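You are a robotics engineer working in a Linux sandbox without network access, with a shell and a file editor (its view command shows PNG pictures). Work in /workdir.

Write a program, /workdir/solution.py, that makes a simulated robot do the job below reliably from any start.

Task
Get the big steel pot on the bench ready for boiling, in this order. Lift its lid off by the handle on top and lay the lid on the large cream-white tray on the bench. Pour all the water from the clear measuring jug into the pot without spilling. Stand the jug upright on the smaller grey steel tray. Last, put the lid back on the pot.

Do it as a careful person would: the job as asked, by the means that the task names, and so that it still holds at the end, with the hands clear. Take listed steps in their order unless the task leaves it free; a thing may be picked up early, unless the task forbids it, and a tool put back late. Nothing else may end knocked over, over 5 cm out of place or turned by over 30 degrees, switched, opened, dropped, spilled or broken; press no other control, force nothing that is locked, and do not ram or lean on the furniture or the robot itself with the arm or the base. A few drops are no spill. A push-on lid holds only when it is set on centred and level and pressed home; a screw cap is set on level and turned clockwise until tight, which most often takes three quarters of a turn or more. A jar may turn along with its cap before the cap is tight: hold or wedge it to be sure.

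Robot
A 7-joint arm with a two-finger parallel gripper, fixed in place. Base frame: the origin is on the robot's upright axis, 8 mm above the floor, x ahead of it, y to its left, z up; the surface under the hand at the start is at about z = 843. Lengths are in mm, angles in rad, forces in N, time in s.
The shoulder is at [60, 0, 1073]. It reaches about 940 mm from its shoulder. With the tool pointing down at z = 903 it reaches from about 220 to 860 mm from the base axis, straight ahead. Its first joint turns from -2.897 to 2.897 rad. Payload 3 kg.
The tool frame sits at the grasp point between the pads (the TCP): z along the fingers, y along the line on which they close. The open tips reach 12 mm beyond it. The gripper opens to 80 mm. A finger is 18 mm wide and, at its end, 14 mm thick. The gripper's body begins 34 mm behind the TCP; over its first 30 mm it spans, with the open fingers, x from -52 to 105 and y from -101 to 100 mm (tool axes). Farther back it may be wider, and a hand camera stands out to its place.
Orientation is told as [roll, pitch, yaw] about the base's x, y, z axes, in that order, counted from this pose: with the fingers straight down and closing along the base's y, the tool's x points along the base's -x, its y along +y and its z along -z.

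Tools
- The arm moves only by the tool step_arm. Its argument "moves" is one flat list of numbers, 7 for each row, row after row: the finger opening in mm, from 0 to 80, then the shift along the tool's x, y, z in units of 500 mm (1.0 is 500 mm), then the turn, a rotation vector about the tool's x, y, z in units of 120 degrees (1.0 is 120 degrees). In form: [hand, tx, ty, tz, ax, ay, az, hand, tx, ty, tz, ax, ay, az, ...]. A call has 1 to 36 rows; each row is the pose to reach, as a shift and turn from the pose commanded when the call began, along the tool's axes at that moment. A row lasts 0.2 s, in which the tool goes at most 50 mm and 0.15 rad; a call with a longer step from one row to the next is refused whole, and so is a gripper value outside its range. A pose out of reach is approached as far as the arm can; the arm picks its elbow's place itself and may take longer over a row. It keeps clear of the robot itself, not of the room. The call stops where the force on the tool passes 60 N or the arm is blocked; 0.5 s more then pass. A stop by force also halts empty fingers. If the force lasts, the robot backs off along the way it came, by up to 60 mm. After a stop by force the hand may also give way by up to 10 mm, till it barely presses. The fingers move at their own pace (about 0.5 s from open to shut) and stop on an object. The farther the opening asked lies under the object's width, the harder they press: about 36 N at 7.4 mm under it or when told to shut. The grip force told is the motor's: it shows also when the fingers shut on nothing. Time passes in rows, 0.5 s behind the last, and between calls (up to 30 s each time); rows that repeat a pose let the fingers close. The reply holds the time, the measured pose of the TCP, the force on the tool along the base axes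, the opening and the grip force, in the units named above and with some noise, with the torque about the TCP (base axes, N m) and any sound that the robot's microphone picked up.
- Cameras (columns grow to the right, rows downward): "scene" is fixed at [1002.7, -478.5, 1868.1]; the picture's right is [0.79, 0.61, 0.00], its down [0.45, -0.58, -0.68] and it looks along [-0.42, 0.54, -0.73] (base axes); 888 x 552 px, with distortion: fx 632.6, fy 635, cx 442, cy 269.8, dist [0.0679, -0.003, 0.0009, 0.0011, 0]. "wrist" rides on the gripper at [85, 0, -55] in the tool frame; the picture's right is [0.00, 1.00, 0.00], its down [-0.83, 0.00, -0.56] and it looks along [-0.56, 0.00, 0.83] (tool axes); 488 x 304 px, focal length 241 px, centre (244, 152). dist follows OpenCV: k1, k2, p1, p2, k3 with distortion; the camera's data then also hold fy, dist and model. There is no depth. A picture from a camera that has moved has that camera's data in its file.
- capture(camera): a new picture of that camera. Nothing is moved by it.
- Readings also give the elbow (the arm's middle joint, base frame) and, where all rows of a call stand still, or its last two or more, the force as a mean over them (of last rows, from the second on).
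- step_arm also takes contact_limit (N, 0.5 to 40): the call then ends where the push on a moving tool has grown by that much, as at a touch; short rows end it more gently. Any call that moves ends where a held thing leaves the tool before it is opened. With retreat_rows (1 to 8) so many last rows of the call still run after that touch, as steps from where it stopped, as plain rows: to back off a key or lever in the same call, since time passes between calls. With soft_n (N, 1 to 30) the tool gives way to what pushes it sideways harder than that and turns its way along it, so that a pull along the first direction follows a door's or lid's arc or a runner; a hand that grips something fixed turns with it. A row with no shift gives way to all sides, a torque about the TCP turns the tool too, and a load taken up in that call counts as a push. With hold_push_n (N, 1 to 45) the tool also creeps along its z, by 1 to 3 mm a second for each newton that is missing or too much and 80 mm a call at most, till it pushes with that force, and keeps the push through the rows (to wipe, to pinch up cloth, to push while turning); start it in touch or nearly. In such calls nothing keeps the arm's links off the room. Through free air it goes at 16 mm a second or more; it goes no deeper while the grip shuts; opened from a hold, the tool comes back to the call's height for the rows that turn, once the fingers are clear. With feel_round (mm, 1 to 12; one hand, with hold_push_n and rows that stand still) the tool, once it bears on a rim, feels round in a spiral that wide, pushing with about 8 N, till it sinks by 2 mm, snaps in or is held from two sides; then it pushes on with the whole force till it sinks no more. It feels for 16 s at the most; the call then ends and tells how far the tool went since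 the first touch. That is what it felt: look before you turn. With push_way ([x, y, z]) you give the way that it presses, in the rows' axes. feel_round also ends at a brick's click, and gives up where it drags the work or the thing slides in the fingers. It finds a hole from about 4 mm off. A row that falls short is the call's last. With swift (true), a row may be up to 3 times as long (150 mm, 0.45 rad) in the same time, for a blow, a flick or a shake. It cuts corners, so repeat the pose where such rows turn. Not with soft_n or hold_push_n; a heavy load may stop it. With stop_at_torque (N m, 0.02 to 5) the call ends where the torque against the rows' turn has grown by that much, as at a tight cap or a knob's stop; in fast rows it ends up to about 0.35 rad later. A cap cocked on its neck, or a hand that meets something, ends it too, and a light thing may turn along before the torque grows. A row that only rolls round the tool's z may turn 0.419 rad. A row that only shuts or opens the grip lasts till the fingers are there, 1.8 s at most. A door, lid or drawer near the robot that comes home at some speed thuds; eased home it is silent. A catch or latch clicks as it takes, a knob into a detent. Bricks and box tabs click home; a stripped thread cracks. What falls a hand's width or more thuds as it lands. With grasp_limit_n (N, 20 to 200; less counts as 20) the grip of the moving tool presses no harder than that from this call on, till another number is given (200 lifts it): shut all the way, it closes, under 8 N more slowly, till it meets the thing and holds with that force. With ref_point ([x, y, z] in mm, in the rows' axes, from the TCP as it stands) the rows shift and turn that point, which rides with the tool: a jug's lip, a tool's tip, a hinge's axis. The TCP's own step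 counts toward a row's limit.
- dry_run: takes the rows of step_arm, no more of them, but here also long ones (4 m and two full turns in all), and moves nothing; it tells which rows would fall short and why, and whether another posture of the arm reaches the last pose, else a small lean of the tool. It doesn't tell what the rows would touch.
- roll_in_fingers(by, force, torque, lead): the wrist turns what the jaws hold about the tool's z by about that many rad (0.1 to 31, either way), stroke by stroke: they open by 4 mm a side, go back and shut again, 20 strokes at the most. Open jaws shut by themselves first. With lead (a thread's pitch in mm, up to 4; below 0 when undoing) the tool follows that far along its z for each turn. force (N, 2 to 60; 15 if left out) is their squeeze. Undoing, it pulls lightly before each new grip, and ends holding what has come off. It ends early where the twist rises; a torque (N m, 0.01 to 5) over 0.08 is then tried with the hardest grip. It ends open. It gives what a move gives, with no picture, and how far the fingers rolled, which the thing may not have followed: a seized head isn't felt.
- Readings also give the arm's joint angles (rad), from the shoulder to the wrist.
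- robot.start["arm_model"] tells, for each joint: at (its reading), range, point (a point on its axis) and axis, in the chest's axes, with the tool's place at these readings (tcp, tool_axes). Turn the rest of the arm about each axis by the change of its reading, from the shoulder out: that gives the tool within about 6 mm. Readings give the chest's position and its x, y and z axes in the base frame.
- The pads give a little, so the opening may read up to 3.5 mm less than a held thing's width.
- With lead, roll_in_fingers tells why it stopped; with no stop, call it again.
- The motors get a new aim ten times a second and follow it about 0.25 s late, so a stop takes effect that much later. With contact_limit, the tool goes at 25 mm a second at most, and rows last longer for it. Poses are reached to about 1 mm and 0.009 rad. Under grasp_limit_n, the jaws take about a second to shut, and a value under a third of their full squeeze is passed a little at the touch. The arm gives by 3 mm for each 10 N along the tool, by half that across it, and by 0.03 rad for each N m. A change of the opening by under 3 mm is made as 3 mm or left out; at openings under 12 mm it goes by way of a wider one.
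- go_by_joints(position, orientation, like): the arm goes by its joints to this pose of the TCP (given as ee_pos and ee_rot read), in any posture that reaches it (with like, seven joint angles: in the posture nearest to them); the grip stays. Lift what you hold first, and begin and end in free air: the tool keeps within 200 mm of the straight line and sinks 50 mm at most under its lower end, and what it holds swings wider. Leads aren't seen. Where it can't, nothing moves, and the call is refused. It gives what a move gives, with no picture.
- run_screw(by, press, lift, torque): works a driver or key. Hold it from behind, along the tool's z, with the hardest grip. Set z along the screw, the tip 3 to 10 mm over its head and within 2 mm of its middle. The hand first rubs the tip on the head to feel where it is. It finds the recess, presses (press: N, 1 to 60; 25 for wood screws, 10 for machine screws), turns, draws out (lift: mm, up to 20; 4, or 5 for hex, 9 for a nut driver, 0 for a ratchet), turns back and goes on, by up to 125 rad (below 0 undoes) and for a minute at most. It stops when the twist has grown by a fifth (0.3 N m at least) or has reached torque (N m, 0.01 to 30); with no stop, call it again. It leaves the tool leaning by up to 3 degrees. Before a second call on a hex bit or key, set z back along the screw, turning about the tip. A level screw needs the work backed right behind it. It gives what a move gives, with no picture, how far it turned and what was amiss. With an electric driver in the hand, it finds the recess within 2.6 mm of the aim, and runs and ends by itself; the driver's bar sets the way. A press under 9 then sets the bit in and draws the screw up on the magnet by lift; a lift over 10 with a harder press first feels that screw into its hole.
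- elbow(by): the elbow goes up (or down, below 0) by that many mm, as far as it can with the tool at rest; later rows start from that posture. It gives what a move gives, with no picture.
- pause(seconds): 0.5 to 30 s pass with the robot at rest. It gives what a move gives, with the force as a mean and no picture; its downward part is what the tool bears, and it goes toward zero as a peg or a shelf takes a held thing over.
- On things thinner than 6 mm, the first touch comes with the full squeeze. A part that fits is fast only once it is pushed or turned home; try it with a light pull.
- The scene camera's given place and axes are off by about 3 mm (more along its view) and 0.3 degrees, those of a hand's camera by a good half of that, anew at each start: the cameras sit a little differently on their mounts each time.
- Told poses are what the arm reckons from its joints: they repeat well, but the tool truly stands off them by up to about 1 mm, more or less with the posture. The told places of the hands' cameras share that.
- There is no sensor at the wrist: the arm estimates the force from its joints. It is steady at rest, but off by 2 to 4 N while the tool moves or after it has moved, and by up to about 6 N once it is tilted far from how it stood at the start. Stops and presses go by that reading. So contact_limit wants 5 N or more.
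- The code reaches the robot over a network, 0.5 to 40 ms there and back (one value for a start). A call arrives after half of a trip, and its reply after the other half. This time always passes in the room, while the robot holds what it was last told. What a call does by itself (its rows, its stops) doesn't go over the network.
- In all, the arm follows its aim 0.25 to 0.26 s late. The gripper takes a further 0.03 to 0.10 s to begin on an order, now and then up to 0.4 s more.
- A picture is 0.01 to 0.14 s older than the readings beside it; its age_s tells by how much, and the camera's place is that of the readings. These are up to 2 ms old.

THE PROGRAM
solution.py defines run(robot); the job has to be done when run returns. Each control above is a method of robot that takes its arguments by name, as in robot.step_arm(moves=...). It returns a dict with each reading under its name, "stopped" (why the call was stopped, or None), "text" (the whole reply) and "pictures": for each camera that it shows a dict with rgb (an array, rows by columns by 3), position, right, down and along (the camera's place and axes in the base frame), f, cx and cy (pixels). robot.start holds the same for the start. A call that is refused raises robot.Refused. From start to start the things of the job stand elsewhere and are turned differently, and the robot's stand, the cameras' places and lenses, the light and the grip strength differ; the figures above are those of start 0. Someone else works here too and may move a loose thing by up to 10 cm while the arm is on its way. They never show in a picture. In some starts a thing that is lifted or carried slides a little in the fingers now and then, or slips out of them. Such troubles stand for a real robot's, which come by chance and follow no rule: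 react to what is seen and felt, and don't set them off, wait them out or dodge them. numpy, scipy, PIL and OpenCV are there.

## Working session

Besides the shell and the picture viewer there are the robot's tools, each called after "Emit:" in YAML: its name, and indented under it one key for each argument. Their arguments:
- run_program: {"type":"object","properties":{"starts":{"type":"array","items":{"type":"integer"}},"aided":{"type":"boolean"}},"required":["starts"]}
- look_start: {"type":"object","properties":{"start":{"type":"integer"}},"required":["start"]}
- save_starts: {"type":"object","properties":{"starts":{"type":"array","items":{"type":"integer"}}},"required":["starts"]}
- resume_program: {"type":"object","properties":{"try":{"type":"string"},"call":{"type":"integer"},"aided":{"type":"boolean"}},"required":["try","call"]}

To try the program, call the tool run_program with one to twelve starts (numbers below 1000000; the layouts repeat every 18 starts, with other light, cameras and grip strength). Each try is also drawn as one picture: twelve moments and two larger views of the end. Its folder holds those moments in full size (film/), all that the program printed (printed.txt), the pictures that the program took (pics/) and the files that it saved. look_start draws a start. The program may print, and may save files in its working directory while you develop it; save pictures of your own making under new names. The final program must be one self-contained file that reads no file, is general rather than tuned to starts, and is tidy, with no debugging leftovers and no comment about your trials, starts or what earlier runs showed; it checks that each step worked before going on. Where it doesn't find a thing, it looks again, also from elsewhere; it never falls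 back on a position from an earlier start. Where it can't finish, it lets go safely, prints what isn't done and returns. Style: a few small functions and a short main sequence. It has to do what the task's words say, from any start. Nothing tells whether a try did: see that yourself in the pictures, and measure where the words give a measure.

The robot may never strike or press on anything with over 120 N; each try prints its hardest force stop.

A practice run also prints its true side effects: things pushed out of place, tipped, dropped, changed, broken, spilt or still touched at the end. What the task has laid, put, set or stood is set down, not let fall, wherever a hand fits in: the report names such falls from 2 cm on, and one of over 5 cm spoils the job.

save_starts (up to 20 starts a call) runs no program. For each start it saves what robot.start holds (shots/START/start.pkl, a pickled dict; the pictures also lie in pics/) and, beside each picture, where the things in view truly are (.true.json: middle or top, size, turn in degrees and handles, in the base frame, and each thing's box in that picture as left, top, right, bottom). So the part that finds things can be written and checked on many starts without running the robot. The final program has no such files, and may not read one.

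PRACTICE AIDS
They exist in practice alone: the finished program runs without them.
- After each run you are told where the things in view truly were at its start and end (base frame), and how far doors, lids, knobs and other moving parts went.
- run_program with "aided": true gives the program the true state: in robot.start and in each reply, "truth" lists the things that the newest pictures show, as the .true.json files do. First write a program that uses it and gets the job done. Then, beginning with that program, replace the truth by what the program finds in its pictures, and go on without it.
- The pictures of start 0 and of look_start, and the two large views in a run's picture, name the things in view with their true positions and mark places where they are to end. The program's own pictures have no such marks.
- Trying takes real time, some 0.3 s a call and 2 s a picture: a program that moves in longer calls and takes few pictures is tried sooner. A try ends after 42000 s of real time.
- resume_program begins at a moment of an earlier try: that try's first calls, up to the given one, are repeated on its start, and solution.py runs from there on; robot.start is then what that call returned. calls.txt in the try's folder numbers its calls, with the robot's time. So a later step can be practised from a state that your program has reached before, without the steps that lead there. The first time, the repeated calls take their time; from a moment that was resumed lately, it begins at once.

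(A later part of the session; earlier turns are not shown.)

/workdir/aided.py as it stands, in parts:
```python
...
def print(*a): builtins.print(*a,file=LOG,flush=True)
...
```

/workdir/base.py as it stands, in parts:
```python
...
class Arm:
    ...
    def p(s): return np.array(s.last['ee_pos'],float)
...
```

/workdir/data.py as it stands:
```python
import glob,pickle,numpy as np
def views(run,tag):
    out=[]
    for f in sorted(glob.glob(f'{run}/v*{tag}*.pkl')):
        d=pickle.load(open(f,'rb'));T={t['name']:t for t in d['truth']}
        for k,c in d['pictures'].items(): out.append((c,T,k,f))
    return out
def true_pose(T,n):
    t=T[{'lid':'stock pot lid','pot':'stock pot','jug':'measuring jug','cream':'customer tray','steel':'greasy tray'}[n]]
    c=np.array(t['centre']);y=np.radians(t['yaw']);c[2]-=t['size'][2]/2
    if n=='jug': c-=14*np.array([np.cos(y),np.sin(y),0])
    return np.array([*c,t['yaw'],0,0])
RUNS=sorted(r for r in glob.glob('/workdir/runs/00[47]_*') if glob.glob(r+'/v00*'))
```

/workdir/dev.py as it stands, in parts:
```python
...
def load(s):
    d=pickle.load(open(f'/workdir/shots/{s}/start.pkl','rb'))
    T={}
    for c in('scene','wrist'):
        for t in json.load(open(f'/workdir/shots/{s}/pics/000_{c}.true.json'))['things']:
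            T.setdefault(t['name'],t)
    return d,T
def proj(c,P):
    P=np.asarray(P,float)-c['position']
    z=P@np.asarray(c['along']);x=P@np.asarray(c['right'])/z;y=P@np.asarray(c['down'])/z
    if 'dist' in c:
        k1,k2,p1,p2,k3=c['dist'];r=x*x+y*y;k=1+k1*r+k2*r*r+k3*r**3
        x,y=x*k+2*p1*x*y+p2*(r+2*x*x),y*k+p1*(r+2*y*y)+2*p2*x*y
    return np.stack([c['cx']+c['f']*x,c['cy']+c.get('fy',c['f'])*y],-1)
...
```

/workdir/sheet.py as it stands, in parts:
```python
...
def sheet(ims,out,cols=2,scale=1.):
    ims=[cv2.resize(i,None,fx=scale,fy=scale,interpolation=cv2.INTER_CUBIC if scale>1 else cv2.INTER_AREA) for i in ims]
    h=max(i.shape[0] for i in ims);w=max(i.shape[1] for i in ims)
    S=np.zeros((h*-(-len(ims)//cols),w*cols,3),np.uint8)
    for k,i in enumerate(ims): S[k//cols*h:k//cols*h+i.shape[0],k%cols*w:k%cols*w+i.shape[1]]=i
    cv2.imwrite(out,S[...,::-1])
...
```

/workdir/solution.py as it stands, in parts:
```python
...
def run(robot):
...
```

```bash
cd /workdir && cat > p1_vision.py <<'E'
"""Take the lid off the pot, pour the jug into the pot, put the jug away and the lid back on.

Things are found by matching wire outlines of their shapes to the edges in the pictures.
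Lengths are in mm and angles in degrees.
"""
from dataclasses import dataclass

import cv2
import numpy as np
from scipy.optimize import minimize
from scipy.signal import fftconvolve
from scipy.spatial.transform import Rotation

UP = np.array([0.0, 0.0, 1.0])
X, Y, Z, YAW, PITCH, ROLL = range(6)    # a thing's pose: the middle of its foot, then its turn


def heading(angle):
    """Level unit vector, or one for each angle."""
    angle = np.radians(angle)
    return np.stack([np.cos(angle), np.sin(angle), 0 * angle], -1)


def turn(yaw, pitch=0.0, roll=0.0):
    return Rotation.from_euler("ZYX", [yaw, pitch, roll], degrees=True).as_matrix()


def apart(a, b):
    """Level distance between two points or poses."""
    return float(np.hypot(a[X] - b[X], a[Y] - b[Y]))


# ---------------------------------------------------------------- shapes

def ring(radius, z):
    return radius * heading(np.linspace(0, 360, 49)) + z * UP


def rectangle(length, width, z, corner=15):
    """The four sides of a level rectangle, without its rounded corners."""
    x, y = length / 2, width / 2
    return ([np.linspace([corner - x, s * y, z], [x - corner, s * y, z], 17) for s in (-1, 1)]
            + [np.linspace([s * x, corner - y, z], [s * x, y - corner, z], 13) for s in (-1, 1)])


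def jug_lines():
    """Rim with the spout toward -x, foot, and the edges of the handle toward +x."""
    angle = np.linspace(0, 360, 73)
    radius = np.interp(abs(angle - 180), [0, 5, 15, 25, 35], [72, 70.5, 64.5, 60.5, 59.5])
    lines = [radius[:, None] * heading(angle) + 144 * UP, ring(49, 4)[::2]]
    for y in (-10.5, 10.5):
        lines.append(np.linspace([62, y, 134], [94, y, 134], 9))
        lines.append(np.linspace([95, y, 130], [94, y, 40], 19))
    return lines


@dataclass
class Shape:
    name: str
    lines: list             # polylines of the outline, in the thing's own frame
    coarse: list            # level polylines that are enough to search for it
    turns: range = range(1)     # the turns at which these are tried
    walls: tuple = ()       # (radius, z) at both ends of a round wall
    colour: tuple = ()      # (Lab weights, radius, z) of a patch that stands out from the bench
    least: float = 0.25     # the poorest match that counts as found


LID = Shape("lid", [ring(122, 10), ring(20, 52)[::2]], [ring(122, 10), ring(20, 52)[::3]])
POT = Shape("pot", [ring(120.5, 191.5), ring(117, 183), ring(117, 4)[::2]],
            [ring(119, 189), ring(117, 4)[::2]], walls=((117.5, 15), (118, 165)))
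JUG = Shape("jug", jug_lines(), [ring(59.5, 144), ring(50, 40), ring(49, 4)],
            walls=((49, 10), (59, 135)), colour=((0, -0.8, -0.6), 40, 25), least=0.2)
CREAM_TRAY = Shape("cream tray", rectangle(318, 238, 20), rectangle(318, 238, 20), range(0, 180, 3))
STEEL_TRAY = Shape("steel tray", rectangle(238, 168, 30), rectangle(238, 168, 30), range(0, 180, 4))


# ---------------------------------------------------------------- vision

def blur(image, sigma):
    return cv2.GaussianBlur(image, (0, 0), sigma) if sigma else image


def edge_map(lab):
    """Edge direction (as a doubled angle) and strength, evened out for contrast and grain."""
    lab = blur(lab, 0.7)
    gx, gy = cv2.Sobel(lab, -1, 1, 0) / 8, cv2.Sobel(lab, -1, 0, 1) / 8
    xx, yy, xy = (gx * gx).sum(2), (gy * gy).sum(2), (gx * gy).sum(2)
    energy = xx + yy
    scale = 0.5 * energy + blur(energy, 3) + np.median(energy) + 1e-3
    return np.dstack([(yy - xx) / scale, -2 * xy / scale])


def as_complex(pairs):
    return pairs[..., 0] + 1j * pairs[..., 1]


class View:
    """A picture with its camera."""

    def __init__(self, picture):
        self.origin = np.array(picture["position"], float)
        self.axes = np.array([picture[k] for k in ("right", "down", "along")], float)
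        self.focal = np.array([picture["f"], picture.get("fy", picture["f"])])
        self.centre = np.array([picture["cx"], picture["cy"]]) - 0.5
        self.distortion = picture.get("dist", np.zeros(5))
        self.lab = cv2.cvtColor(np.asarray(picture["rgb"], np.float32) / 255, cv2.COLOR_RGB2Lab)
        edges = edge_map(self.lab)
        self.edges = {sigma: blur(edges, sigma) for sigma in (0, 1.2, 3)}

    def project(self, points):
        x, y, depth = np.moveaxis((points - self.origin) @ self.axes.T, -1, 0)
        x, y = (np.clip(v / np.maximum(depth, 1), -1.3, 1.3) for v in (x, y))
        k1, k2, p1, p2, k3 = self.distortion
        r = x * x + y * y
        k = 1 + r * (k1 + r * (k2 + r * k3)) + 2 * (p1 * y + p2 * x)
        return np.stack([x * k + p2 * r, y * k + p1 * r], -1) * self.focal + self.centre

    def shows(self, pixels):
        return ((pixels >= 0) & (pixels <= np.array(self.lab.shape[1::-1]) - 1)).all(-1)

    @staticmethod
    def sample(image, pixels):
        grid = pixels.reshape(-1, pixels.shape[-2], 2).astype(np.float32)
        return cv2.remap(image, grid, None, cv2.INTER_LINEAR).reshape(*pixels.shape[:-1], -1)


def outline(shape, pose, eye):
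    """Both ends of the short pieces that make up the thing's outline as seen from eye."""
    axes = turn(*pose[YAW:])
    lines = list(shape.lines)
    if shape.walls:
        x, y, z = (eye - pose[:3]) @ axes
        (r0, z0), (r1, z1) = shape.walls
        grazing = (r0 + (r1 - r0) * (z - z0) / (z1 - z0)) / max(np.hypot(x, y), 1)
        for side in (-1, 1) if grazing < 0.8 else ():
            out = heading(np.degrees(np.arctan2(y, x) + side * np.arccos(grazing)))
            lines.append(np.linspace(r0 * out + z0 * UP, r1 * out + z1 * UP, 13))
    ends = np.concatenate([np.stack([line[:-1], line[1:]]) for line in lines], 1)
    return ends @ axes.T + pose[:3]


def match(shape, pose, views, sigma=0):
    """How well the outline lies along edges in the views: about 0 by chance, 0.5 when it fits."""
    total, count = 0.0, 0.0
    for view in views:
        a, b = view.project(outline(shape, pose, view.origin))
        along = np.exp(-2j * np.angle(as_complex(b - a)))
        total += (as_complex(view.sample(view.edges[sigma], (a + b) / 2)) * along).real.sum()
        count += 0.85 * view.shows(a).sum() + 0.15 * len(a)
    return total / count


def refine(shape, pose, views, free, sigmas=(3, 1.2, 0)):
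    """Shift the free parts of the pose until the outline fits best."""
    pose, basis = np.array(pose, float), np.eye(6)[list(free)]
    for sigma in sigmas:
        simplex = np.vstack([np.zeros(len(free)), np.eye(len(free))]) * (1 + sigma)
        best = minimize(lambda step: -match(shape, pose + step @ basis, views, sigma), simplex[0],
                        method="Nelder-Mead", options=dict(initial_simplex=simplex, xatol=0.1, fatol=1e-3))
        pose = pose + best.x @ basis
    return pose


def plan_edges(views, grid):
    """The views' edges carried onto a level grid of points."""
    total, count = 0, 0.5
    for view in views:
        pixels = view.project(grid)
        edges = as_complex(view.sample(view.edges[1.2], pixels))
        along = np.sqrt(edges).conj()
        by_x, by_y = np.gradient(as_complex(pixels))
        level = (by_y * along).imag - 1j * (by_x * along).imag
        total = total + abs(edges) * np.exp(2j * np.angle(level))
        count = count + view.shows(pixels)
    return total / count


def plan_colour(views, grid, weights, size):
    """How far patches of that size on a level grid stand out from their surroundings in colour."""
    total, count = 0, 0.5
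    for view in views:
        pixels = view.project(grid)
        shown = view.shows(pixels).astype(float)
        tint = view.sample(view.lab, pixels) @ weights * shown
        inner, outer = (blur(tint, s) / (blur(shown, s) + 1e-6) for s in (size / 2, size * 1.2))
        total, count = total + np.clip((inner - outer) / 2, -1, 1) * shown, count + shown
    return total / count


def candidates(shape, views, middle, span, cell=4, number=4):
    """The likeliest poses within span of middle, at middle's height."""
    half = int(max(np.hypot(*line.T[:2]).max() for line in shape.coarse) / cell) + 2
    steps = np.arange(-(span // cell) - half, span // cell + half + 1) * cell
    grid = np.stack(np.meshgrid(steps, steps, [0], indexing="ij"), -1)[:, :, 0] + middle[:3]
    plans = {z: plan_edges(views, grid + z * UP) for z in {line[0, Z] for line in shape.coarse}}
    ends = np.concatenate([np.stack([line[:-1], line[1:]]) for line in shape.coarse], 1)
    scores = []
    for yaw in shape.turns:
        score = 0
        for z, plan in plans.items():
            a, b = ends[:, ends[0, :, Z] == z] @ turn(yaw).T
            kernel = np.zeros((2 * half + 1,) * 2, complex)
            rows, columns, _ = (half - np.round((a + b) / 2 / cell).astype(int)).T
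            np.add.at(kernel, (rows, columns), np.exp(-2j * np.angle(as_complex(b - a))))
            score = score + fftconvolve(plan, kernel, "valid").real / ends.shape[1]
        scores.append(score)
    best, yaws = np.max(scores, 0), np.array(shape.turns)[np.argmax(scores, 0)]
    inner = np.s_[half:-half, half:-half]
    if shape.colour:
        weights, radius, z = shape.colour
        best += 0.3 * plan_colour(views, grid + z * UP, weights, radius / cell)[inner]
    poses = []
    for _ in range(number):
        at = np.unravel_index(best.argmax(), best.shape)
        poses.append(np.array([*grid[inner][at], yaws[at], 0, 0]))
        best[np.linalg.norm(grid[inner] - grid[inner][at], axis=2) < 25] = -1
    return poses


def find(shape, views, middle, span, free=()):
    """Best pose of the thing within span of middle, and how well it matches."""
    poses = []
    for pose in candidates(shape, views, middle, span):
        if shape is JUG:
            pose = refine(shape, pose, views, (X, Y), (3,))
            turned = [np.array([*pose[:3], yaw, 0, 0]) for yaw in range(0, 360, 3)]
            pose = max(turned, key=lambda p: match(shape, p, views, 1.2))
        poses.append(refine(shape, pose, views, (X, Y, *free) if shape in (LID, POT) else (X, Y, YAW, *free)))
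    scores = [match(shape, pose, views) for pose in poses]
    return poses[int(np.argmax(scores))], max(scores), poses, scores
E
sed -i 's/^@dataclass$/@dataclass(eq=False)/' p1_vision.py
cat > t_global.py <<'E'
from data import *;from p1_vision import *;import time,sys
np.set_printoptions(precision=1,suppress=True,linewidth=200)
SH=dict(lid=LID,pot=POT,jug=JUG,cream=CREAM_TRAY,steel=STEEL_TRAY)
def one(run):
    V=views(run,'start')+views(run,'survey');T={}
    for v in V:T.update(v[1])
    vs=[View(v[0]) for v in V];o=run[-12:];t=time.time()
    for n,sh in SH.items():
        tp=true_pose(T,n);p,s,ps,ss=find(sh,vs,np.array([400,0,850+191*(n=='lid')]),760,(Z,))
        other=max([b for a,b in zip(ps,ss) if apart(a,tp)>15]+[0]);e=p-tp;m=360 if n=='jug' else 180
        o+=f" |{n[0]} {apart(p,tp):.0f} z{e[2]:.0f}"+(f" y{(e[3]+m/2)%m-m/2:.0f}" if n not in('lid','pot') else '')+f" {s:.2f}/{other:.2f}"
    return o+f' {time.time()-t:.0f}s'
if __name__=='__main__':
    from multiprocessing import Pool
    for o in Pool(2).imap(one,RUNS):print(o)
E
OMP_NUM_THREADS=1 python3 t_global.py
```

```text
s/004_start1 |l 2 z1 0.69/0.26 |p 101 z15 0.33/0.33 |j 1 z-1 y1 0.52/0.21 |c 3 z3 y-0 0.91/0.54 |s 5 z2 y0 0.87/0.70 7s
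s/004_start2 |l 1 z2 0.65/0.28 |p 1 z3 0.42/0.35 |j 1 z1 y0 0.54/0.24 |c 1 z-1 y-0 0.76/0.55 |s 1 z5 y0 0.91/0.55 7s
s/007_start1 |l 2 z1 0.69/0.26 |p 101 z15 0.33/0.33 |j 1 z-1 y1 0.52/0.21 |c 2 z3 y-0 0.91/0.54 |s 4 z2 y0 0.87/0.70 7s
/007_start11 |l 0 z-0 0.51/0.16 |p 6 z-6 0.36/0.26 |j 1 z-3 y-1 0.45/0.19 |c 12 z-16 y-0 0.66/0.48 |s 6 z-7 y0 0.84/0.52 6s
/007_start13 |l 3 z-0 0.52/0.28 |p 4 z-0 0.43/0.27 |j 3 z-2 y1 0.51/0.18 |c 3 z-1 y-0 0.89/0.63 |s 2 z-2 y0 0.85/0.71 6s
/007_start15 |l 1 z1 0.70/0.30 |p 2 z2 0.47/0.33 |j 3 z-0 y1 0.58/0.23 |c 1 z2 y0 0.93/0.63 |s 3 z-0 y-0 0.82/0.67 7s
/007_start17 |l 2 z2 0.62/0.22 |p 1 z1 0.43/0.35 |j 1 z-1 y-0 0.62/0.23 |c 2 z-2 y-0 0.84/0.52 |s 0 z1 y-0 0.99/0.51 6s
s/007_start3 |l 1 z1 0.72/0.29 |p 2 z1 0.43/0.34 |j 2 z-2 y1 0.42/0.20 |c 4 z1 y-0 0.95/0.46 |s 784 z-10 y76 0.76/0.76 6s
s/007_start4 |l 2 z2 0.63/0.28 |p 1 z2 0.40/0.30 |j 1 z-1 y0 0.55/0.26 |c 3 z6 y0 0.79/0.53 |s 2 z-1 y0 1.01/0.61 6s
s/007_start5 |l 2 z-1 0.62/0.36 |p 2 z-2 0.45/0.31 |j 1 z-5 y1 0.49/0.24 |c 2 z2 y-0 0.82/0.62 |s 3 z-6 y-1 0.70/0.60 7s
s/007_start6 |l 7 z6 0.51/0.30 |p 1 z3 0.44/0.16 |j 1 z3 y0 0.46/0.19 |c 12 z-22 y-0 0.57/0.45 |s 3 z-4 y-0 0.75/0.64 6s
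s/007_start7 |l 6 z-10 0.42/0.30 |p 7 z-9 0.33/0.21 |j 2 z-15 y1 0.46/0.19 |c 4 z0 y0 0.82/0.00 |s 16 z2 y0 0.85/0.85 7s
s/007_start8 |l 3 z2 0.54/0.31 |p 5 z1 0.39/0.30 |j 4 z-2 y-1 0.49/0.15 |c 4 z2 y-0 0.82/0.48 |s 9 z-7 y0 0.66/0.64 6s
s/007_start9 |l 4 z6 0.70/0.27 |p 3 z6 0.41/0.31 |j 4 z5 y-1 0.52/0.21 |c 4 z4 y-1 0.99/0.46 |s 5 z10 y-1 0.79/0.75 7s
```

```bash
cd /workdir && python3 - <<'E'
s=open('p1_vision.py').read()
s=s.replace('''    least: float = 0.25 ''','''    plain: float = 0        # radius of a patch in the middle that has hardly any edges
    least: float = 0.25 ''')
s=s.replace('''range(0, 180, 3))''','''range(0, 180, 3),
                   plain=80, least=0.4)''').replace('''rectangle(238, 168, 30), rectangle(238, 168, 30), range(0, 180, 4))''','''rectangle(238, 168, 30) + rectangle(219, 149, 5),
                   rectangle(238, 168, 30), range(0, 180, 4), plain=55, least=0.33)''')
s=s.replace('''    poses = []
    for _ in range(number):''','''    if shape.plain:
        best -= blur(abs(plans[max(plans)]), shape.plain / 2 / cell)[inner]
    poses = []
    for _ in range(number):''')
open('p1_vision.py','w').write(s)
E
OMP_NUM_THREADS=1 python3 t_global.py | cut -d'|' -f1,5,6
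cat > t_close.py <<'E'
from t_global import *
def one(run):
    o=run[-7:]
    for n,tag,sl,free in[('lid','_lid',slice(0,2),(Z,PITCH,ROLL)),('lid','_lid',slice(-2,None),(Z,PITCH,ROLL)),('pot','_pot',slice(0,2),(Z,)),('pot','_pot',slice(-2,None),(Z,)),('lid','_end',slice(0,2),(Z,PITCH,ROLL)),('jug','_jug',slice(0,3),()),('jug','_prejug',slice(0,1),())]:
        V=views(run,tag)[sl]
        if not V: continue
        tp=true_pose(V[-1][1],n);p,s,ps,ss=find(SH[n],[View(v[0]) for v in V],tp+[30,-40,4*(n!='jug'),0,0,0],140,free)
        e=p-tp;h=heading(tp[3] if n=='jug' else np.degrees(np.arctan2(tp[1],tp[0]-60)));other=max([b for a,b in zip(ps,ss) if apart(a,tp)>15]+[0])
        o+=f" |{n[0]} {e[:3]@h:.1f},{e[:3]@np.cross(UP,h):.1f}"+(f" y{(e[3]+180)%360-180:.0f}" if n=='jug' else f",{e[2]:.1f}")+(f" t{np.hypot(*p[4:]):.1f}" if n=='lid' else '')+f" {s*100:.0f}/{other*100:.0f}"
    return o
if __name__=='__main__':
    from multiprocessing import Pool
    for o in Pool(2).imap(one,RUNS[1:]):print(o)
E
OMP_NUM_THREADS=1 python3 t_close.py
```

```text
s/004_start1 |c 3 z3 y-0 0.91/0.48 |s 2 z-3 y-0 0.77/0.54 6s
s/004_start2 |c 1 z-1 y-0 0.76/0.00 |s 2 z4 y0 0.74/0.43 7s
s/007_start1 |c 2 z3 y-0 0.91/0.48 |s 2 z-3 y-0 0.77/0.54 7s
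/007_start11 |c 12 z-16 y-0 0.66/0.00 |s 7 z-6 y0 0.71/0.44 7s
/007_start13 |c 3 z-1 y-0 0.89/0.63 |s 3 z1 y1 0.72/0.49 6s
/007_start15 |c 1 z2 y0 0.93/0.63 |s 2 z4 y-0 0.75/0.46 7s
/007_start17 |c 2 z-2 y-0 0.84/0.00 |s 1 z0 y0 0.81/0.41 6s
s/007_start3 |c 4 z1 y-0 0.95/0.46 |s 3 z-1 y-1 0.69/0.44 7s
s/007_start4 |c 3 z7 y0 0.79/0.45 |s 2 z1 y0 0.83/0.42 7s
s/007_start5 |c 2 z2 y-0 0.82/0.62 |s 5 z-5 y-1 0.63/0.43 7s
s/007_start6 |c 12 z-22 y-0 0.57/0.40 |s 756 z-4 y31 0.46/0.46 7s
s/007_start7 |c 4 z0 y0 0.82/0.00 |s 10 z-20 y0 0.58/0.43 7s
s/007_start8 |c 4 z2 y-0 0.82/0.48 |s 7 z-4 y-0 0.60/0.44 7s
s/007_start9 |c 4 z5 y-1 0.99/0.00 |s 837 z-2 y-30 0.48/0.48 7s
_start2 |l 1.1,2.0,1.8 t0.4 81/28 |l 0.0,1.4,2.4 t0.7 75/25 |p 0.7,1.9,2.0 77/0 |p 1.1,2.4,1.8 77/0 |l 1.2,2.1,0.9 t0.3 81/29 |j -0.8,0.8 y-0 56/0 |j 1.7,0.9 y-112 41/14
_start1 |l -0.4,1.2,2.4 t0.8 78/32 |l -0.4,2.2,2.9 t0.5 67/27 |p -0.0,1.9,1.9 82/0 |p -0.4,1.9,2.4 77/32 |l -0.4,1.6,2.3 t0.6 71/22 |j 0.4,-0.3 y0 61/0 |j -1.9,0.3 y1 54/25
start11 |l -0.1,-0.2,0.4 t0.1 85/30 |l -0.1,0.2,-0.0 t0.3 80/25 |p 0.3,0.2,-0.5 83/29 |p 0.2,0.2,-0.7 85/30 |l -0.8,-0.0,-0.5 t0.5 80/30 |j -2.0,1.4 y0 52/0 |j -0.4,-1.0 y0 55/0
start13 |l -1.8,0.4,1.0 t0.4 78/34 |l -1.4,2.0,1.9 t1.1 73/22 |p -1.6,1.3,-0.0 71/29 |p -2.2,1.3,0.4 68/26 |l -0.6,2.1,0.5 t0.4 71/23 |j -3.2,0.4 y-0 57/0 |j -4.4,0.5 y-0 51/20
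start15 |l 0.4,0.5,1.2 t0.6 84/23 |l 0.6,0.2,1.3 t0.3 73/33 |p 0.9,0.3,1.7 77/0 |p 0.6,0.2,1.7 71/0 |l 2.1,0.4,1.9 t2.1 75/28 |j -1.6,0.0 y1 54/0 |j -1.9,0.3 y0 54/22
start17 |l 0.7,0.3,1.8 t0.6 91/31 |l 0.5,1.0,0.9 t0.9 86/21 |p 1.1,-0.0,0.1 82/31 |p 0.8,0.1,0.4 78/29 |l 0.6,0.4,1.2 t0.2 82/19 |j -1.3,-0.4 y1 56/0 |j -0.3,-0.2 y1 53/16
_start3 |l 1.1,0.9,1.2 t0.7 81/23 |l 1.4,2.2,0.6 t1.3 79/26 |p 1.1,1.2,1.0 72/27 |p 0.7,1.2,0.7 72/0 |l 1.2,1.6,0.2 t0.5 75/20 |j 0.6,-0.5 y1 58/0 |j 0.6,0.3 y-164 53/15
_start4 |l -1.3,-0.2,0.9 t1.0 75/23 |l -1.2,-0.1,2.1 t0.8 76/27 |p -0.9,-0.1,1.8 63/0 |p -1.3,1.4,2.1 61/0 |l -1.8,0.3,0.8 t0.9 69/18 |j -1.4,-2.2 y2 56/0 |j -0.5,-1.6 y1 46/23
_start5 |l 0.3,0.5,0.4 t0.7 83/32 |l 1.1,2.1,1.3 t1.1 78/25 |p 1.1,1.7,0.2 74/0 |p 1.3,2.0,0.0 66/0 |l -0.7,0.2,0.9 t2.5 74/26 |j -1.4,0.9 y-1 48/0 |j 2.6,-1.8 y-0 58/0
_start6 |l 0.7,2.7,0.8 t3.6 74/19 |l 0.7,2.7,0.8 t3.6 74/19 |p -0.5,1.7,2.2 75/0 |p -0.5,1.7,2.2 75/0 |j -1.1,1.1 y-0 51/0 |j -0.2,-0.7 y175 54/16
_start7 |l 0.6,-1.4,0.9 t0.7 83/24 |l 1.8,-2.2,2.1 t1.3 80/26 |p 0.7,-1.5,0.2 78/32 |p 1.1,-1.5,1.0 71/30 |l 0.0,-1.7,0.5 t0.4 77/23 |j -2.1,2.6 y-1 52/0 |j -0.6,1.2 y-0 52/14
_start8 |l 1.0,3.5,2.4 t0.8 69/35 |l 1.1,5.6,2.9 t1.3 65/29 |p 0.1,3.5,2.1 68/0 |p -0.2,3.2,2.3 61/0 |l 0.0,4.1,2.6 t0.4 72/25 |j -1.5,2.6 y-0 52/0 |j -1.8,-2.5 y-1 57/0
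_start9 |l -2.0,-2.5,3.7 t1.1 65/36 |l 0.1,-3.3,5.4 t0.6 67/21 |p 0.1,-3.7,3.5 62/0 |p 0.2,-2.7,4.1 62/0 |l -4.8,-17.4,14.6 t4.9 46/46 |j -2.7,-2.3 y1 45/0 |j -1.1,-2.3 y-157 48/15
```

```bash
cd /workdir && python3 - <<'E'
from dev import *;from sheet import sheet
ims=[]
for s in (17,2,8):
    d,T=load(s);c=d['pictures']['wrist']
    im=(255*(c['rgb'][210:290,85:165]/255.)**.6).astype(np.uint8);im=cv2.resize(im,None,fx=5,fy=5,interpolation=cv2.INTER_CUBIC)
    for x in range(25,400,50):
        for y in range(0,400,50): cv2.circle(im,(x+2,y+2),1,(255,0,0),-1)
    ims.append(im)
sheet(ims,'pics/s.png',3)
for s in range(6):
    d,T=load(s);c=d['pictures']['wrist'];print(c['f'],c['cx'],c['cy'],(c['position']-d['ee_pos']).round(1),c['along'],d['finger_gap'])
E
```

```text
240.6 244.0 152.0 [-85.    0.3  54.4] [ 5.619e-01  2.000e-04 -8.272e-01] 80.0
240.6 244.0 152.0 [-85.1   0.3  54.8] [ 0.5616  0.0009 -0.8275] 79.9
240.6 244.0 152.0 [-85.2   0.4  54.8] [ 5.629e-01  1.000e-04 -8.265e-01] 79.9
240.6 244.0 152.0 [-85.1   0.5  54.7] [ 0.5608  0.0023 -0.828 ] 79.9
240.6 244.0 152.0 [-85.    0.2  54.7] [ 0.5627  0.0017 -0.8266] 80.0
240.6 244.0 152.0 [-85.    0.8  54.5] [ 0.5619 -0.0012 -0.8272] 80.1
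```

View /workdir/pics/s.png

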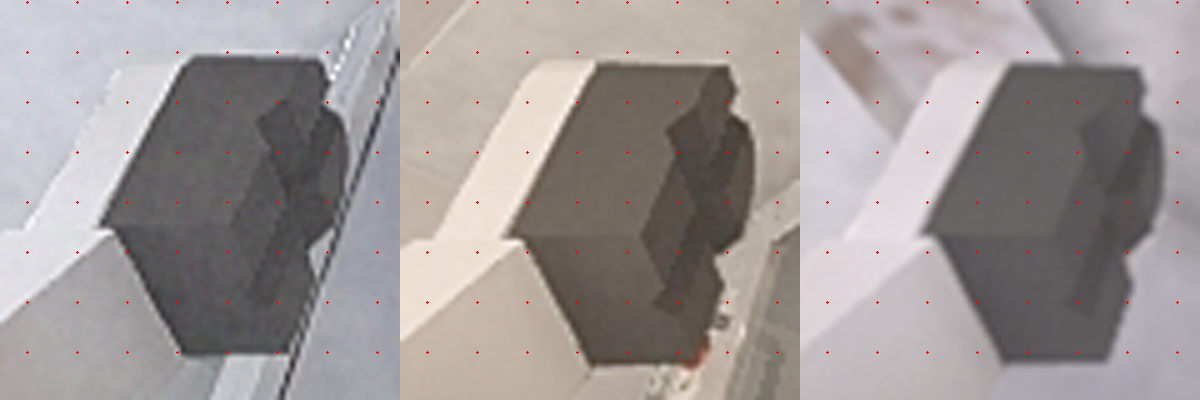

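```bash
cd /workdir && cat > t_fing.py <<'E'
from t_global import *;from dev import load,ray
np.set_printoptions(precision=2)
d,T=load(17);c=d['pictures']['wrist']
def bp(uv,x):
    r=ray(c,np.array(uv)+.5);o=c['position']-d['ee_pos'];return o+r*(x-o[0])/r[0]
P=[bp((148,221),-8.7),bp((122.5,221),-8.7),bp((104.7,254),-8.7),bp((108,255.5),-8.7),bp((121.3,280.5),8.7),bp((142,280.5),8.7)];print(np.array(P))
def fingers(P): return Shape('f',[np.linspace(a*[1,s,1],b*[1,s,1],12)[1:-1] for s in(1,-1) for a,b in[(P[0],P[1]),(P[1],P[2]),(P[3],P[4]),(P[4],P[5])]],[])
F=fingers(P)
M=np.array([[0,1,0],[.8269,0,.5623],[.5623,0,-.8269]])
def off(c):
    v=View(c);v.origin=np.array([-85,0,55.]);v.axes=M
    p=refine(F,np.zeros(6),[v],(0,1,2));return -M@p[:3],match(F,p,[v])
O=np.array([off(load(s)[0]['pictures']['wrist'])[0] for s in range(20)]);print(O.mean(0),O.std(0))
def one(run):
    o=np.array([off(v[0])[0] for v in views(run,'survey')])
    G=[(SH[n],true_pose(v[1],n),View(v[0])) for n,t in[('lid','_lid'),('pot','_pot')] for v in views(run,t)[:2]]
    G+=[(LID,true_pose(v[1],'lid'),View(v[0])) for v in views(run,'_lid')[2:]]
    base=[g[2].origin for g in G]
    def cost(x,s):
        for g,b in zip(G,base): g[2].origin=b+x@g[2].axes
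        return -sum(match(g[0],g[1],[g[2]],s) for g in G)
    x=np.zeros(3)
    for s in(3,0):x=minimize(cost,x,args=(s,),method='Nelder-Mead',options=dict(initial_simplex=x+np.vstack([np.zeros(3),np.eye(3)*2]))).x
    return run[-7:],np.median(o,0),o.std(0),x
from multiprocessing import Pool
R=Pool(2).map(one,RUNS[1:])
for r in R:print(*r,r[3]-r[1])
D=np.array([r[3]-r[1] for r in R]);print(D.mean(0),D.std(0),np.array([r[3] for r in R]).std(0))
E
OMP_NUM_THREADS=1 python3 t_fing.py
```

```text
[[ -8.7  -37.76  -8.71]
 [ -8.7  -47.87  -8.7 ]
 [ -8.7  -48.09   5.6 ]
 [ -8.7  -46.68   6.17]
 [  8.7  -47.28   5.66]
 [  8.7  -39.25   5.66]]
[0.01 0.96 2.46] [1.14 1.18 1.9 ]
_start2 [-0.96 -0.41  1.46] [0.01 0.06 0.05] [-1.69 -2.1   0.19] [-0.73 -1.69 -1.27]
_start1 [-0.65 -0.45  3.66] [0.03 0.03 0.04] [-1.81 -1.55  1.88] [-1.16 -1.1  -1.78]
start11 [-0.1   1.96  1.16] [0.02 0.   0.01] [-0.34 -0.07 -0.06] [-0.24 -2.04 -1.22]
start13 [-0.33  1.51  3.61] [0.03 0.02 0.02] [-1.27  0.74  2.57] [-0.93 -0.76 -1.04]
start15 [ 0.4  -0.26  1.63] [0.02 0.02 0.04] [-0.36 -1.54  0.08] [-0.76 -1.28 -1.55]
start17 [-0.15 -0.05  0.97] [0.02 0.   0.  ] [-0.43 -1.02 -0.51] [-0.28 -0.96 -1.48]
_start3 [ 0.2   0.51 -0.08] [0.02 0.04 0.02] [-1.01 -1.38 -1.27] [-1.21 -1.89 -1.18]
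_start4 [-0.02  1.97  5.39] [0.02 0.   0.  ] [-0.36  0.1   4.47] [-0.34 -1.87 -0.92]
_start5 [-0.91  2.86  1.76] [0.02 0.1  0.02] [-1.25 -0.53  0.92] [-0.35 -3.39 -0.84]
_start6 [-0.37  0.34  3.68] [0.01 0.05 0.04] [-1.71 -1.07  2.85] [-1.34 -1.41 -0.83]
_start7 [1.63 1.01 1.87] [0.01 0.04 0.  ] [ 1.88 -0.75  0.38] [ 0.25 -1.76 -1.49]
_start8 [-1.91 -0.63  1.35] [0.02 0.02 0.04] [-3.88 -2.72  0.51] [-1.97 -2.09 -0.85]
_start9 [ 3.03 -0.16  6.82] [2.12 2.06 3.59] [ 3.32 -1.56  5.64] [ 0.29 -1.41 -1.18]
[-0.67 -1.67 -1.2 ] [0.62 0.64 0.29] [1.69 0.9  1.95]
```

```bash
cd /workdir && python3 - <<'E'
s=open('p1_vision.py').read()
s=s.replace('''@dataclass(eq=False)''','''def pad_lines():
    """Edges of the open fingers' dark pads, about the TCP with x ahead and z up."""
    corners = np.array([[-10.7, 37.8, -8.6], [-10.7, 47.9, -8.6], [-10.7, 48.1, 5.7],
                        [-10.7, 46.7, 6.3], [6.7, 47.3, 5.8], [6.7, 39.3, 5.8]])
    return [np.linspace(corners[i], corners[i + 1], 12)[1:-1] * [1, side, 1]
            for side in (-1, 1) for i in (0, 1, 3, 4)]


@dataclass(eq=False)''')
s=s.replace('''LID = Shape(''','''PADS = Shape("finger pads", pad_lines(), [])
LID = Shape(''')
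s=s.replace('''    def __init__(self, picture):
        self.origin = np.array(picture["position"], float)
        self.axes = np.array([picture[k] for k in ("right", "down", "along")], float)
''','''    def __init__(self, picture, offset=(0, 0, 0)):
        self.axes = np.array([picture[k] for k in ("right", "down", "along")], float)
        self.origin = np.array(picture["position"], float) + offset @ self.axes
''')
s=s.replace('''best -= blur(abs(plans[max(plans)]), shape.plain / 2 / cell)[inner]''','''best -= 2 * np.maximum(blur(clutter, shape.plain / 2 / cell)[inner] - 0.25, 0)''')
s=s.replace('''    if shape.plain:
''','''    if shape.plain:
        clutter = plan_edges(views, grid, directed=False)
''')
s=s.replace('''def plan_edges(views, grid):''','''def plan_edges(views, grid, directed=True):''').replace('''abs(edges) * np.exp(2j * np.angle(level))''','''abs(edges) * (np.exp(2j * np.angle(level)) if directed else 1)''')
s+='''

def mount_offset(view, hand):
    """How far the wrist camera sits from its told place, judged by where it shows the open pads."""
    shifts = np.stack(np.meshgrid(*[np.arange(-6, 7, 2)] * 3, [0], [0], [0]), -1).reshape(-1, 6)
    seen = max(hand + shifts, key=lambda pose: match(PADS, pose, [view], 3))
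    seen = refine(PADS, seen, [view], (X, Y, Z))
    return view.axes @ (hand - seen)[:3]
'''
open('p1_vision.py','w').write(s)
E
cat >> data.py <<'E'
from scipy.spatial.transform import Rotation
M=np.array([[0,1,0],[.8269,0,.5623],[.5623,0,-.8269]])
def hand_of(c):
    A=np.array([c['right'],c['down'],c['along']]);R=A.T@M
    return np.array([*(c['position']-R@[-85,0,55.]),*Rotation.from_matrix(R).as_euler('ZYX',degrees=True)])
E
OMP_NUM_THREADS=1 python3 t_global.py | cut -d'|' -f1,5,6 | cut -c8- | paste - -
cat > t_close2.py <<'E'
from t_global import *
def one(run):
    o=run[-7:];off=np.median([mount_offset(View(v[0]),hand_of(v[0])) for v in views(run,'survey')],0)
    for n,tag,sl,free in[('lid','_lid',slice(-2,None),(Z,PITCH,ROLL)),('pot','_pot',slice(-2,None),(Z,)),('lid','_prelid',slice(0,1),()),('lid','_prelid',slice(-1,None),()),('jug','_jug',slice(0,2),()),('jug','_prejug',slice(0,1),()),('jug','_heldjug',slice(0,1),())]:
        V=views(run,tag)[sl]
        if not V: continue
        tp=true_pose(V[-1][1],n);vs=[View(v[0],off) for v in V];p=refine(SH[n],tp+[2,-1,0,0,0,0],vs,(X,Y,*free));s=match(SH[n],p,vs)
        other=max(match(SH[n],refine(SH[n],tp+[*heading(a)*r,0,0,0],vs,(X,Y),(1.2,0)),vs) for a in range(0,360,45) for r in(20,40))
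        e=p-tp;h=heading(tp[3] if n=='jug' else np.degrees(np.arctan2(tp[1],tp[0]-60)))
        o+=f" |{n[0]} {e[:3]@h:.1f},{e[:3]@np.cross(UP,h):.1f}"+(f",{e[2]:.1f}" if free else '')+(f" t{np.hypot(*p[4:]):.1f}" if len(free)>1 else '')+f" {s*100:.0f}/{other*100:.0f}"
    o+='\n      in hand'
    for v in views(run,'_heldjug')[1:]:
        if 'measuring jug' not in v[1]: continue
        j=v[1]['measuring jug'];H=hand_of(v[0]);yaw=H[3]+180*(H[4]<0);vw=View(v[0],off)
        def pose(t): return np.array([*(H[:3]-turn(yaw,-t)@[66.5,0,136]),yaw,-t,0])
        sc=[match(JUG,pose(t),[vw],1.2) for t in range(-10,30)];o+=f" {np.argmax(sc)-10}({j['tilt']}) {max(sc):.2f};"
    return o
if __name__=='__main__':
    from multiprocessing import Pool
    for o in Pool(2).imap(one,RUNS[2:]):print(o)
E
OMP_NUM_THREADS=1 python3 t_close2.py
```

```text
tart1 |c 3 z3 y-0 0.91/0.54 |s 2 z-2 y-0 0.77/0.54 7s	tart2 |c 1 z-1 y-0 0.76/0.55 |s 2 z4 y0 0.74/0.39 7s
tart1 |c 2 z3 y-0 0.91/0.54 |s 2 z-2 y-0 0.77/0.54 7s	art11 |c 12 z-16 y-0 0.66/0.48 |s 7 z-6 y0 0.71/0.42 7s
art13 |c 3 z-1 y-0 0.89/0.63 |s 3 z1 y1 0.72/0.49 7s	art15 |c 1 z2 y0 0.93/0.63 |s 2 z4 y-0 0.75/0.46 7s
art17 |c 2 z-2 y-0 0.84/0.52 |s 1 z1 y0 0.81/0.40 7s	tart3 |c 4 z1 y-0 0.95/0.46 |s 3 z-1 y-1 0.69/0.44 7s
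tart4 |c 3 z6 y0 0.79/0.53 |s 2 z1 y0 0.83/0.42 7s	tart5 |c 2 z2 y-0 0.82/0.62 |s 5 z-5 y-1 0.63/0.43 7s
tart6 |c 12 z-22 y-0 0.57/0.39 |s 2 z-0 y-0 0.67/0.46 7s	tart7 |c 4 z0 y0 0.82/0.00 |s 10 z-20 y0 0.58/0.29 7s
tart8 |c 4 z2 y-0 0.82/0.48 |s 7 z-4 y-0 0.60/0.44 7s	tart9 |c 4 z4 y-1 0.99/0.46 |s 5 z11 y-0 0.69/0.48 7s
_start1 |l -0.3,1.1,1.4 t1.5 72/69 |p -0.2,1.3,-0.7 82/80 |l 2.5,0.4 67/34 |l -0.5,0.6 63/34 |j -0.3,0.6 54/55 |j 0.6,-0.7 56/56 |j 3.0,-0.4 42/23
      in hand 0(0) 0.29; 5(7) 0.27; 3(10) 0.29;
start11 |l 0.4,0.0,0.6 t0.3 78/77 |p 0.3,0.1,-0.1 84/84 |l 3.6,-1.2 56/56 |l 1.4,1.1 67/67 |j -2.3,1.6 49/49 |j 0.8,-0.7 54/54 |j -0.4,0.8 40/21
      in hand 1(0) 0.31; 18(86) 0.06; 13(86) 0.06; 25(86) 0.04; 10(86) 0.01; 2(86) 0.03;
start13 |l -1.1,1.6,0.5 t0.9 75/73 |p -1.0,1.0,-0.8 76/74 |l -1.4,-0.3 60/27 |l -1.1,-0.2 66/66 |j -0.5,-0.6 48/51 |j -4.2,-0.5 47/47 |j 0.0,-0.4 35/31
      in hand 1(1) 0.28; 0(0) 0.28; 0(1) 0.32;
start15 |l -0.3,0.9,-0.2 t0.3 74/74 |p -0.2,0.7,-0.3 70/70 |l 0.9,-0.4 64/64 |l -0.4,0.5 67/25 |j -1.3,-0.9 51/51 |j 0.5,-0.2 62/62 |j 1.2,-1.4 38/38
      in hand 3(2) 0.25; 5(5) 0.36; 3(5) 0.33;
start17 |l -0.8,0.7,-0.8 t0.4 86/85 |p -0.2,-0.3,-1.1 81/77 |l 1.6,0.1 57/57 |l -0.5,0.9 61/61 |j -2.3,1.2 49/49 |j -0.0,-0.6 52/53 |j 4.2,-0.4 41/41
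      in hand 1(0) 0.34; 1(0) 0.29; 5(6) 0.31; 4(10) 0.25;
_start3 |l 0.1,1.9,0.8 t1.0 83/81 |p -0.6,1.2,0.2 75/75 |l 3.0,0.6 62/62 |l 0.0,1.8 72/72 |j -0.2,-0.9 52/52 |j -3.0,1.0 47/20 |j -1.0,1.5 42/25
      in hand 1(1) 0.24; 0(0) 0.33; 0(1) 0.38;
_start4 |l -0.5,0.0,-0.2 t0.6 81/79 |p 0.5,0.1,0.2 79/79 |l 2.0,0.2 56/56 |l 1.3,1.4 63/63 |j -0.8,1.1 51/51 |j -0.5,-0.3 51/51 |j -0.5,-0.7 36/21
      in hand -1(0) 0.29; 0(0) 0.37; 1(0) 0.33;
_start5 |l 1.8,0.8,1.9 t0.7 80/74 |p 1.6,0.7,0.8 70/68 |l 4.1,-1.7 48/30 |l 5.0,5.7 55/55 |j 1.9,0.0 43/43 |j 0.8,-0.5 56/56 |j -0.4,-1.8 36/36
      in hand 1(1) 0.32; 0(0) 0.29; 5(5) 0.33;
_start6 |l 1.1,2.5,-0.4 t3.3 78/51 |p -0.1,1.3,-0.2 80/80 |l 9.0,1.5 37/39 |l 9.0,1.5 37/39 |j 0.2,2.1 42/42 |j 0.4,1.0 42/42 |j -0.7,0.1 32/15
      in hand 0(0) 0.25;
_start7 |l 0.3,-0.5,0.2 t0.5 81/80 |p 0.6,0.2,-0.3 80/79 |l 1.7,-0.6 66/66 |l 1.5,-0.9 66/66 |j -2.9,0.7 46/46 |j 0.1,-0.9 51/51 |j -1.2,-1.5 40/22
      in hand 0(1) 0.27; 7(7) 0.29; 4(7) 0.28;
_start8 |l 0.3,2.0,0.8 t0.5 74/73 |p 0.3,1.5,0.1 73/73 |l 4.5,2.5 47/47 |l -0.3,2.9 61/61 |j -3.1,0.9 54/54 |j 1.1,-1.2 57/57 |j 2.1,-1.2 39/25
      in hand 2(2) 0.28; 2(1) 0.34; 2(1) 0.37;
_start9 |l 0.1,-0.4,1.4 t1.4 82/75 |p 0.3,0.5,-0.2 79/79 |l 3.2,-0.6 54/54 |l -0.1,0.1 74/74 |j -2.5,-0.4 43/43 |j -3.0,0.9 44/44 |j 0.6,0.6 33/33
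      in hand 1(0) 0.22; 0(1) 0.21; 1(0) 0.31;
```

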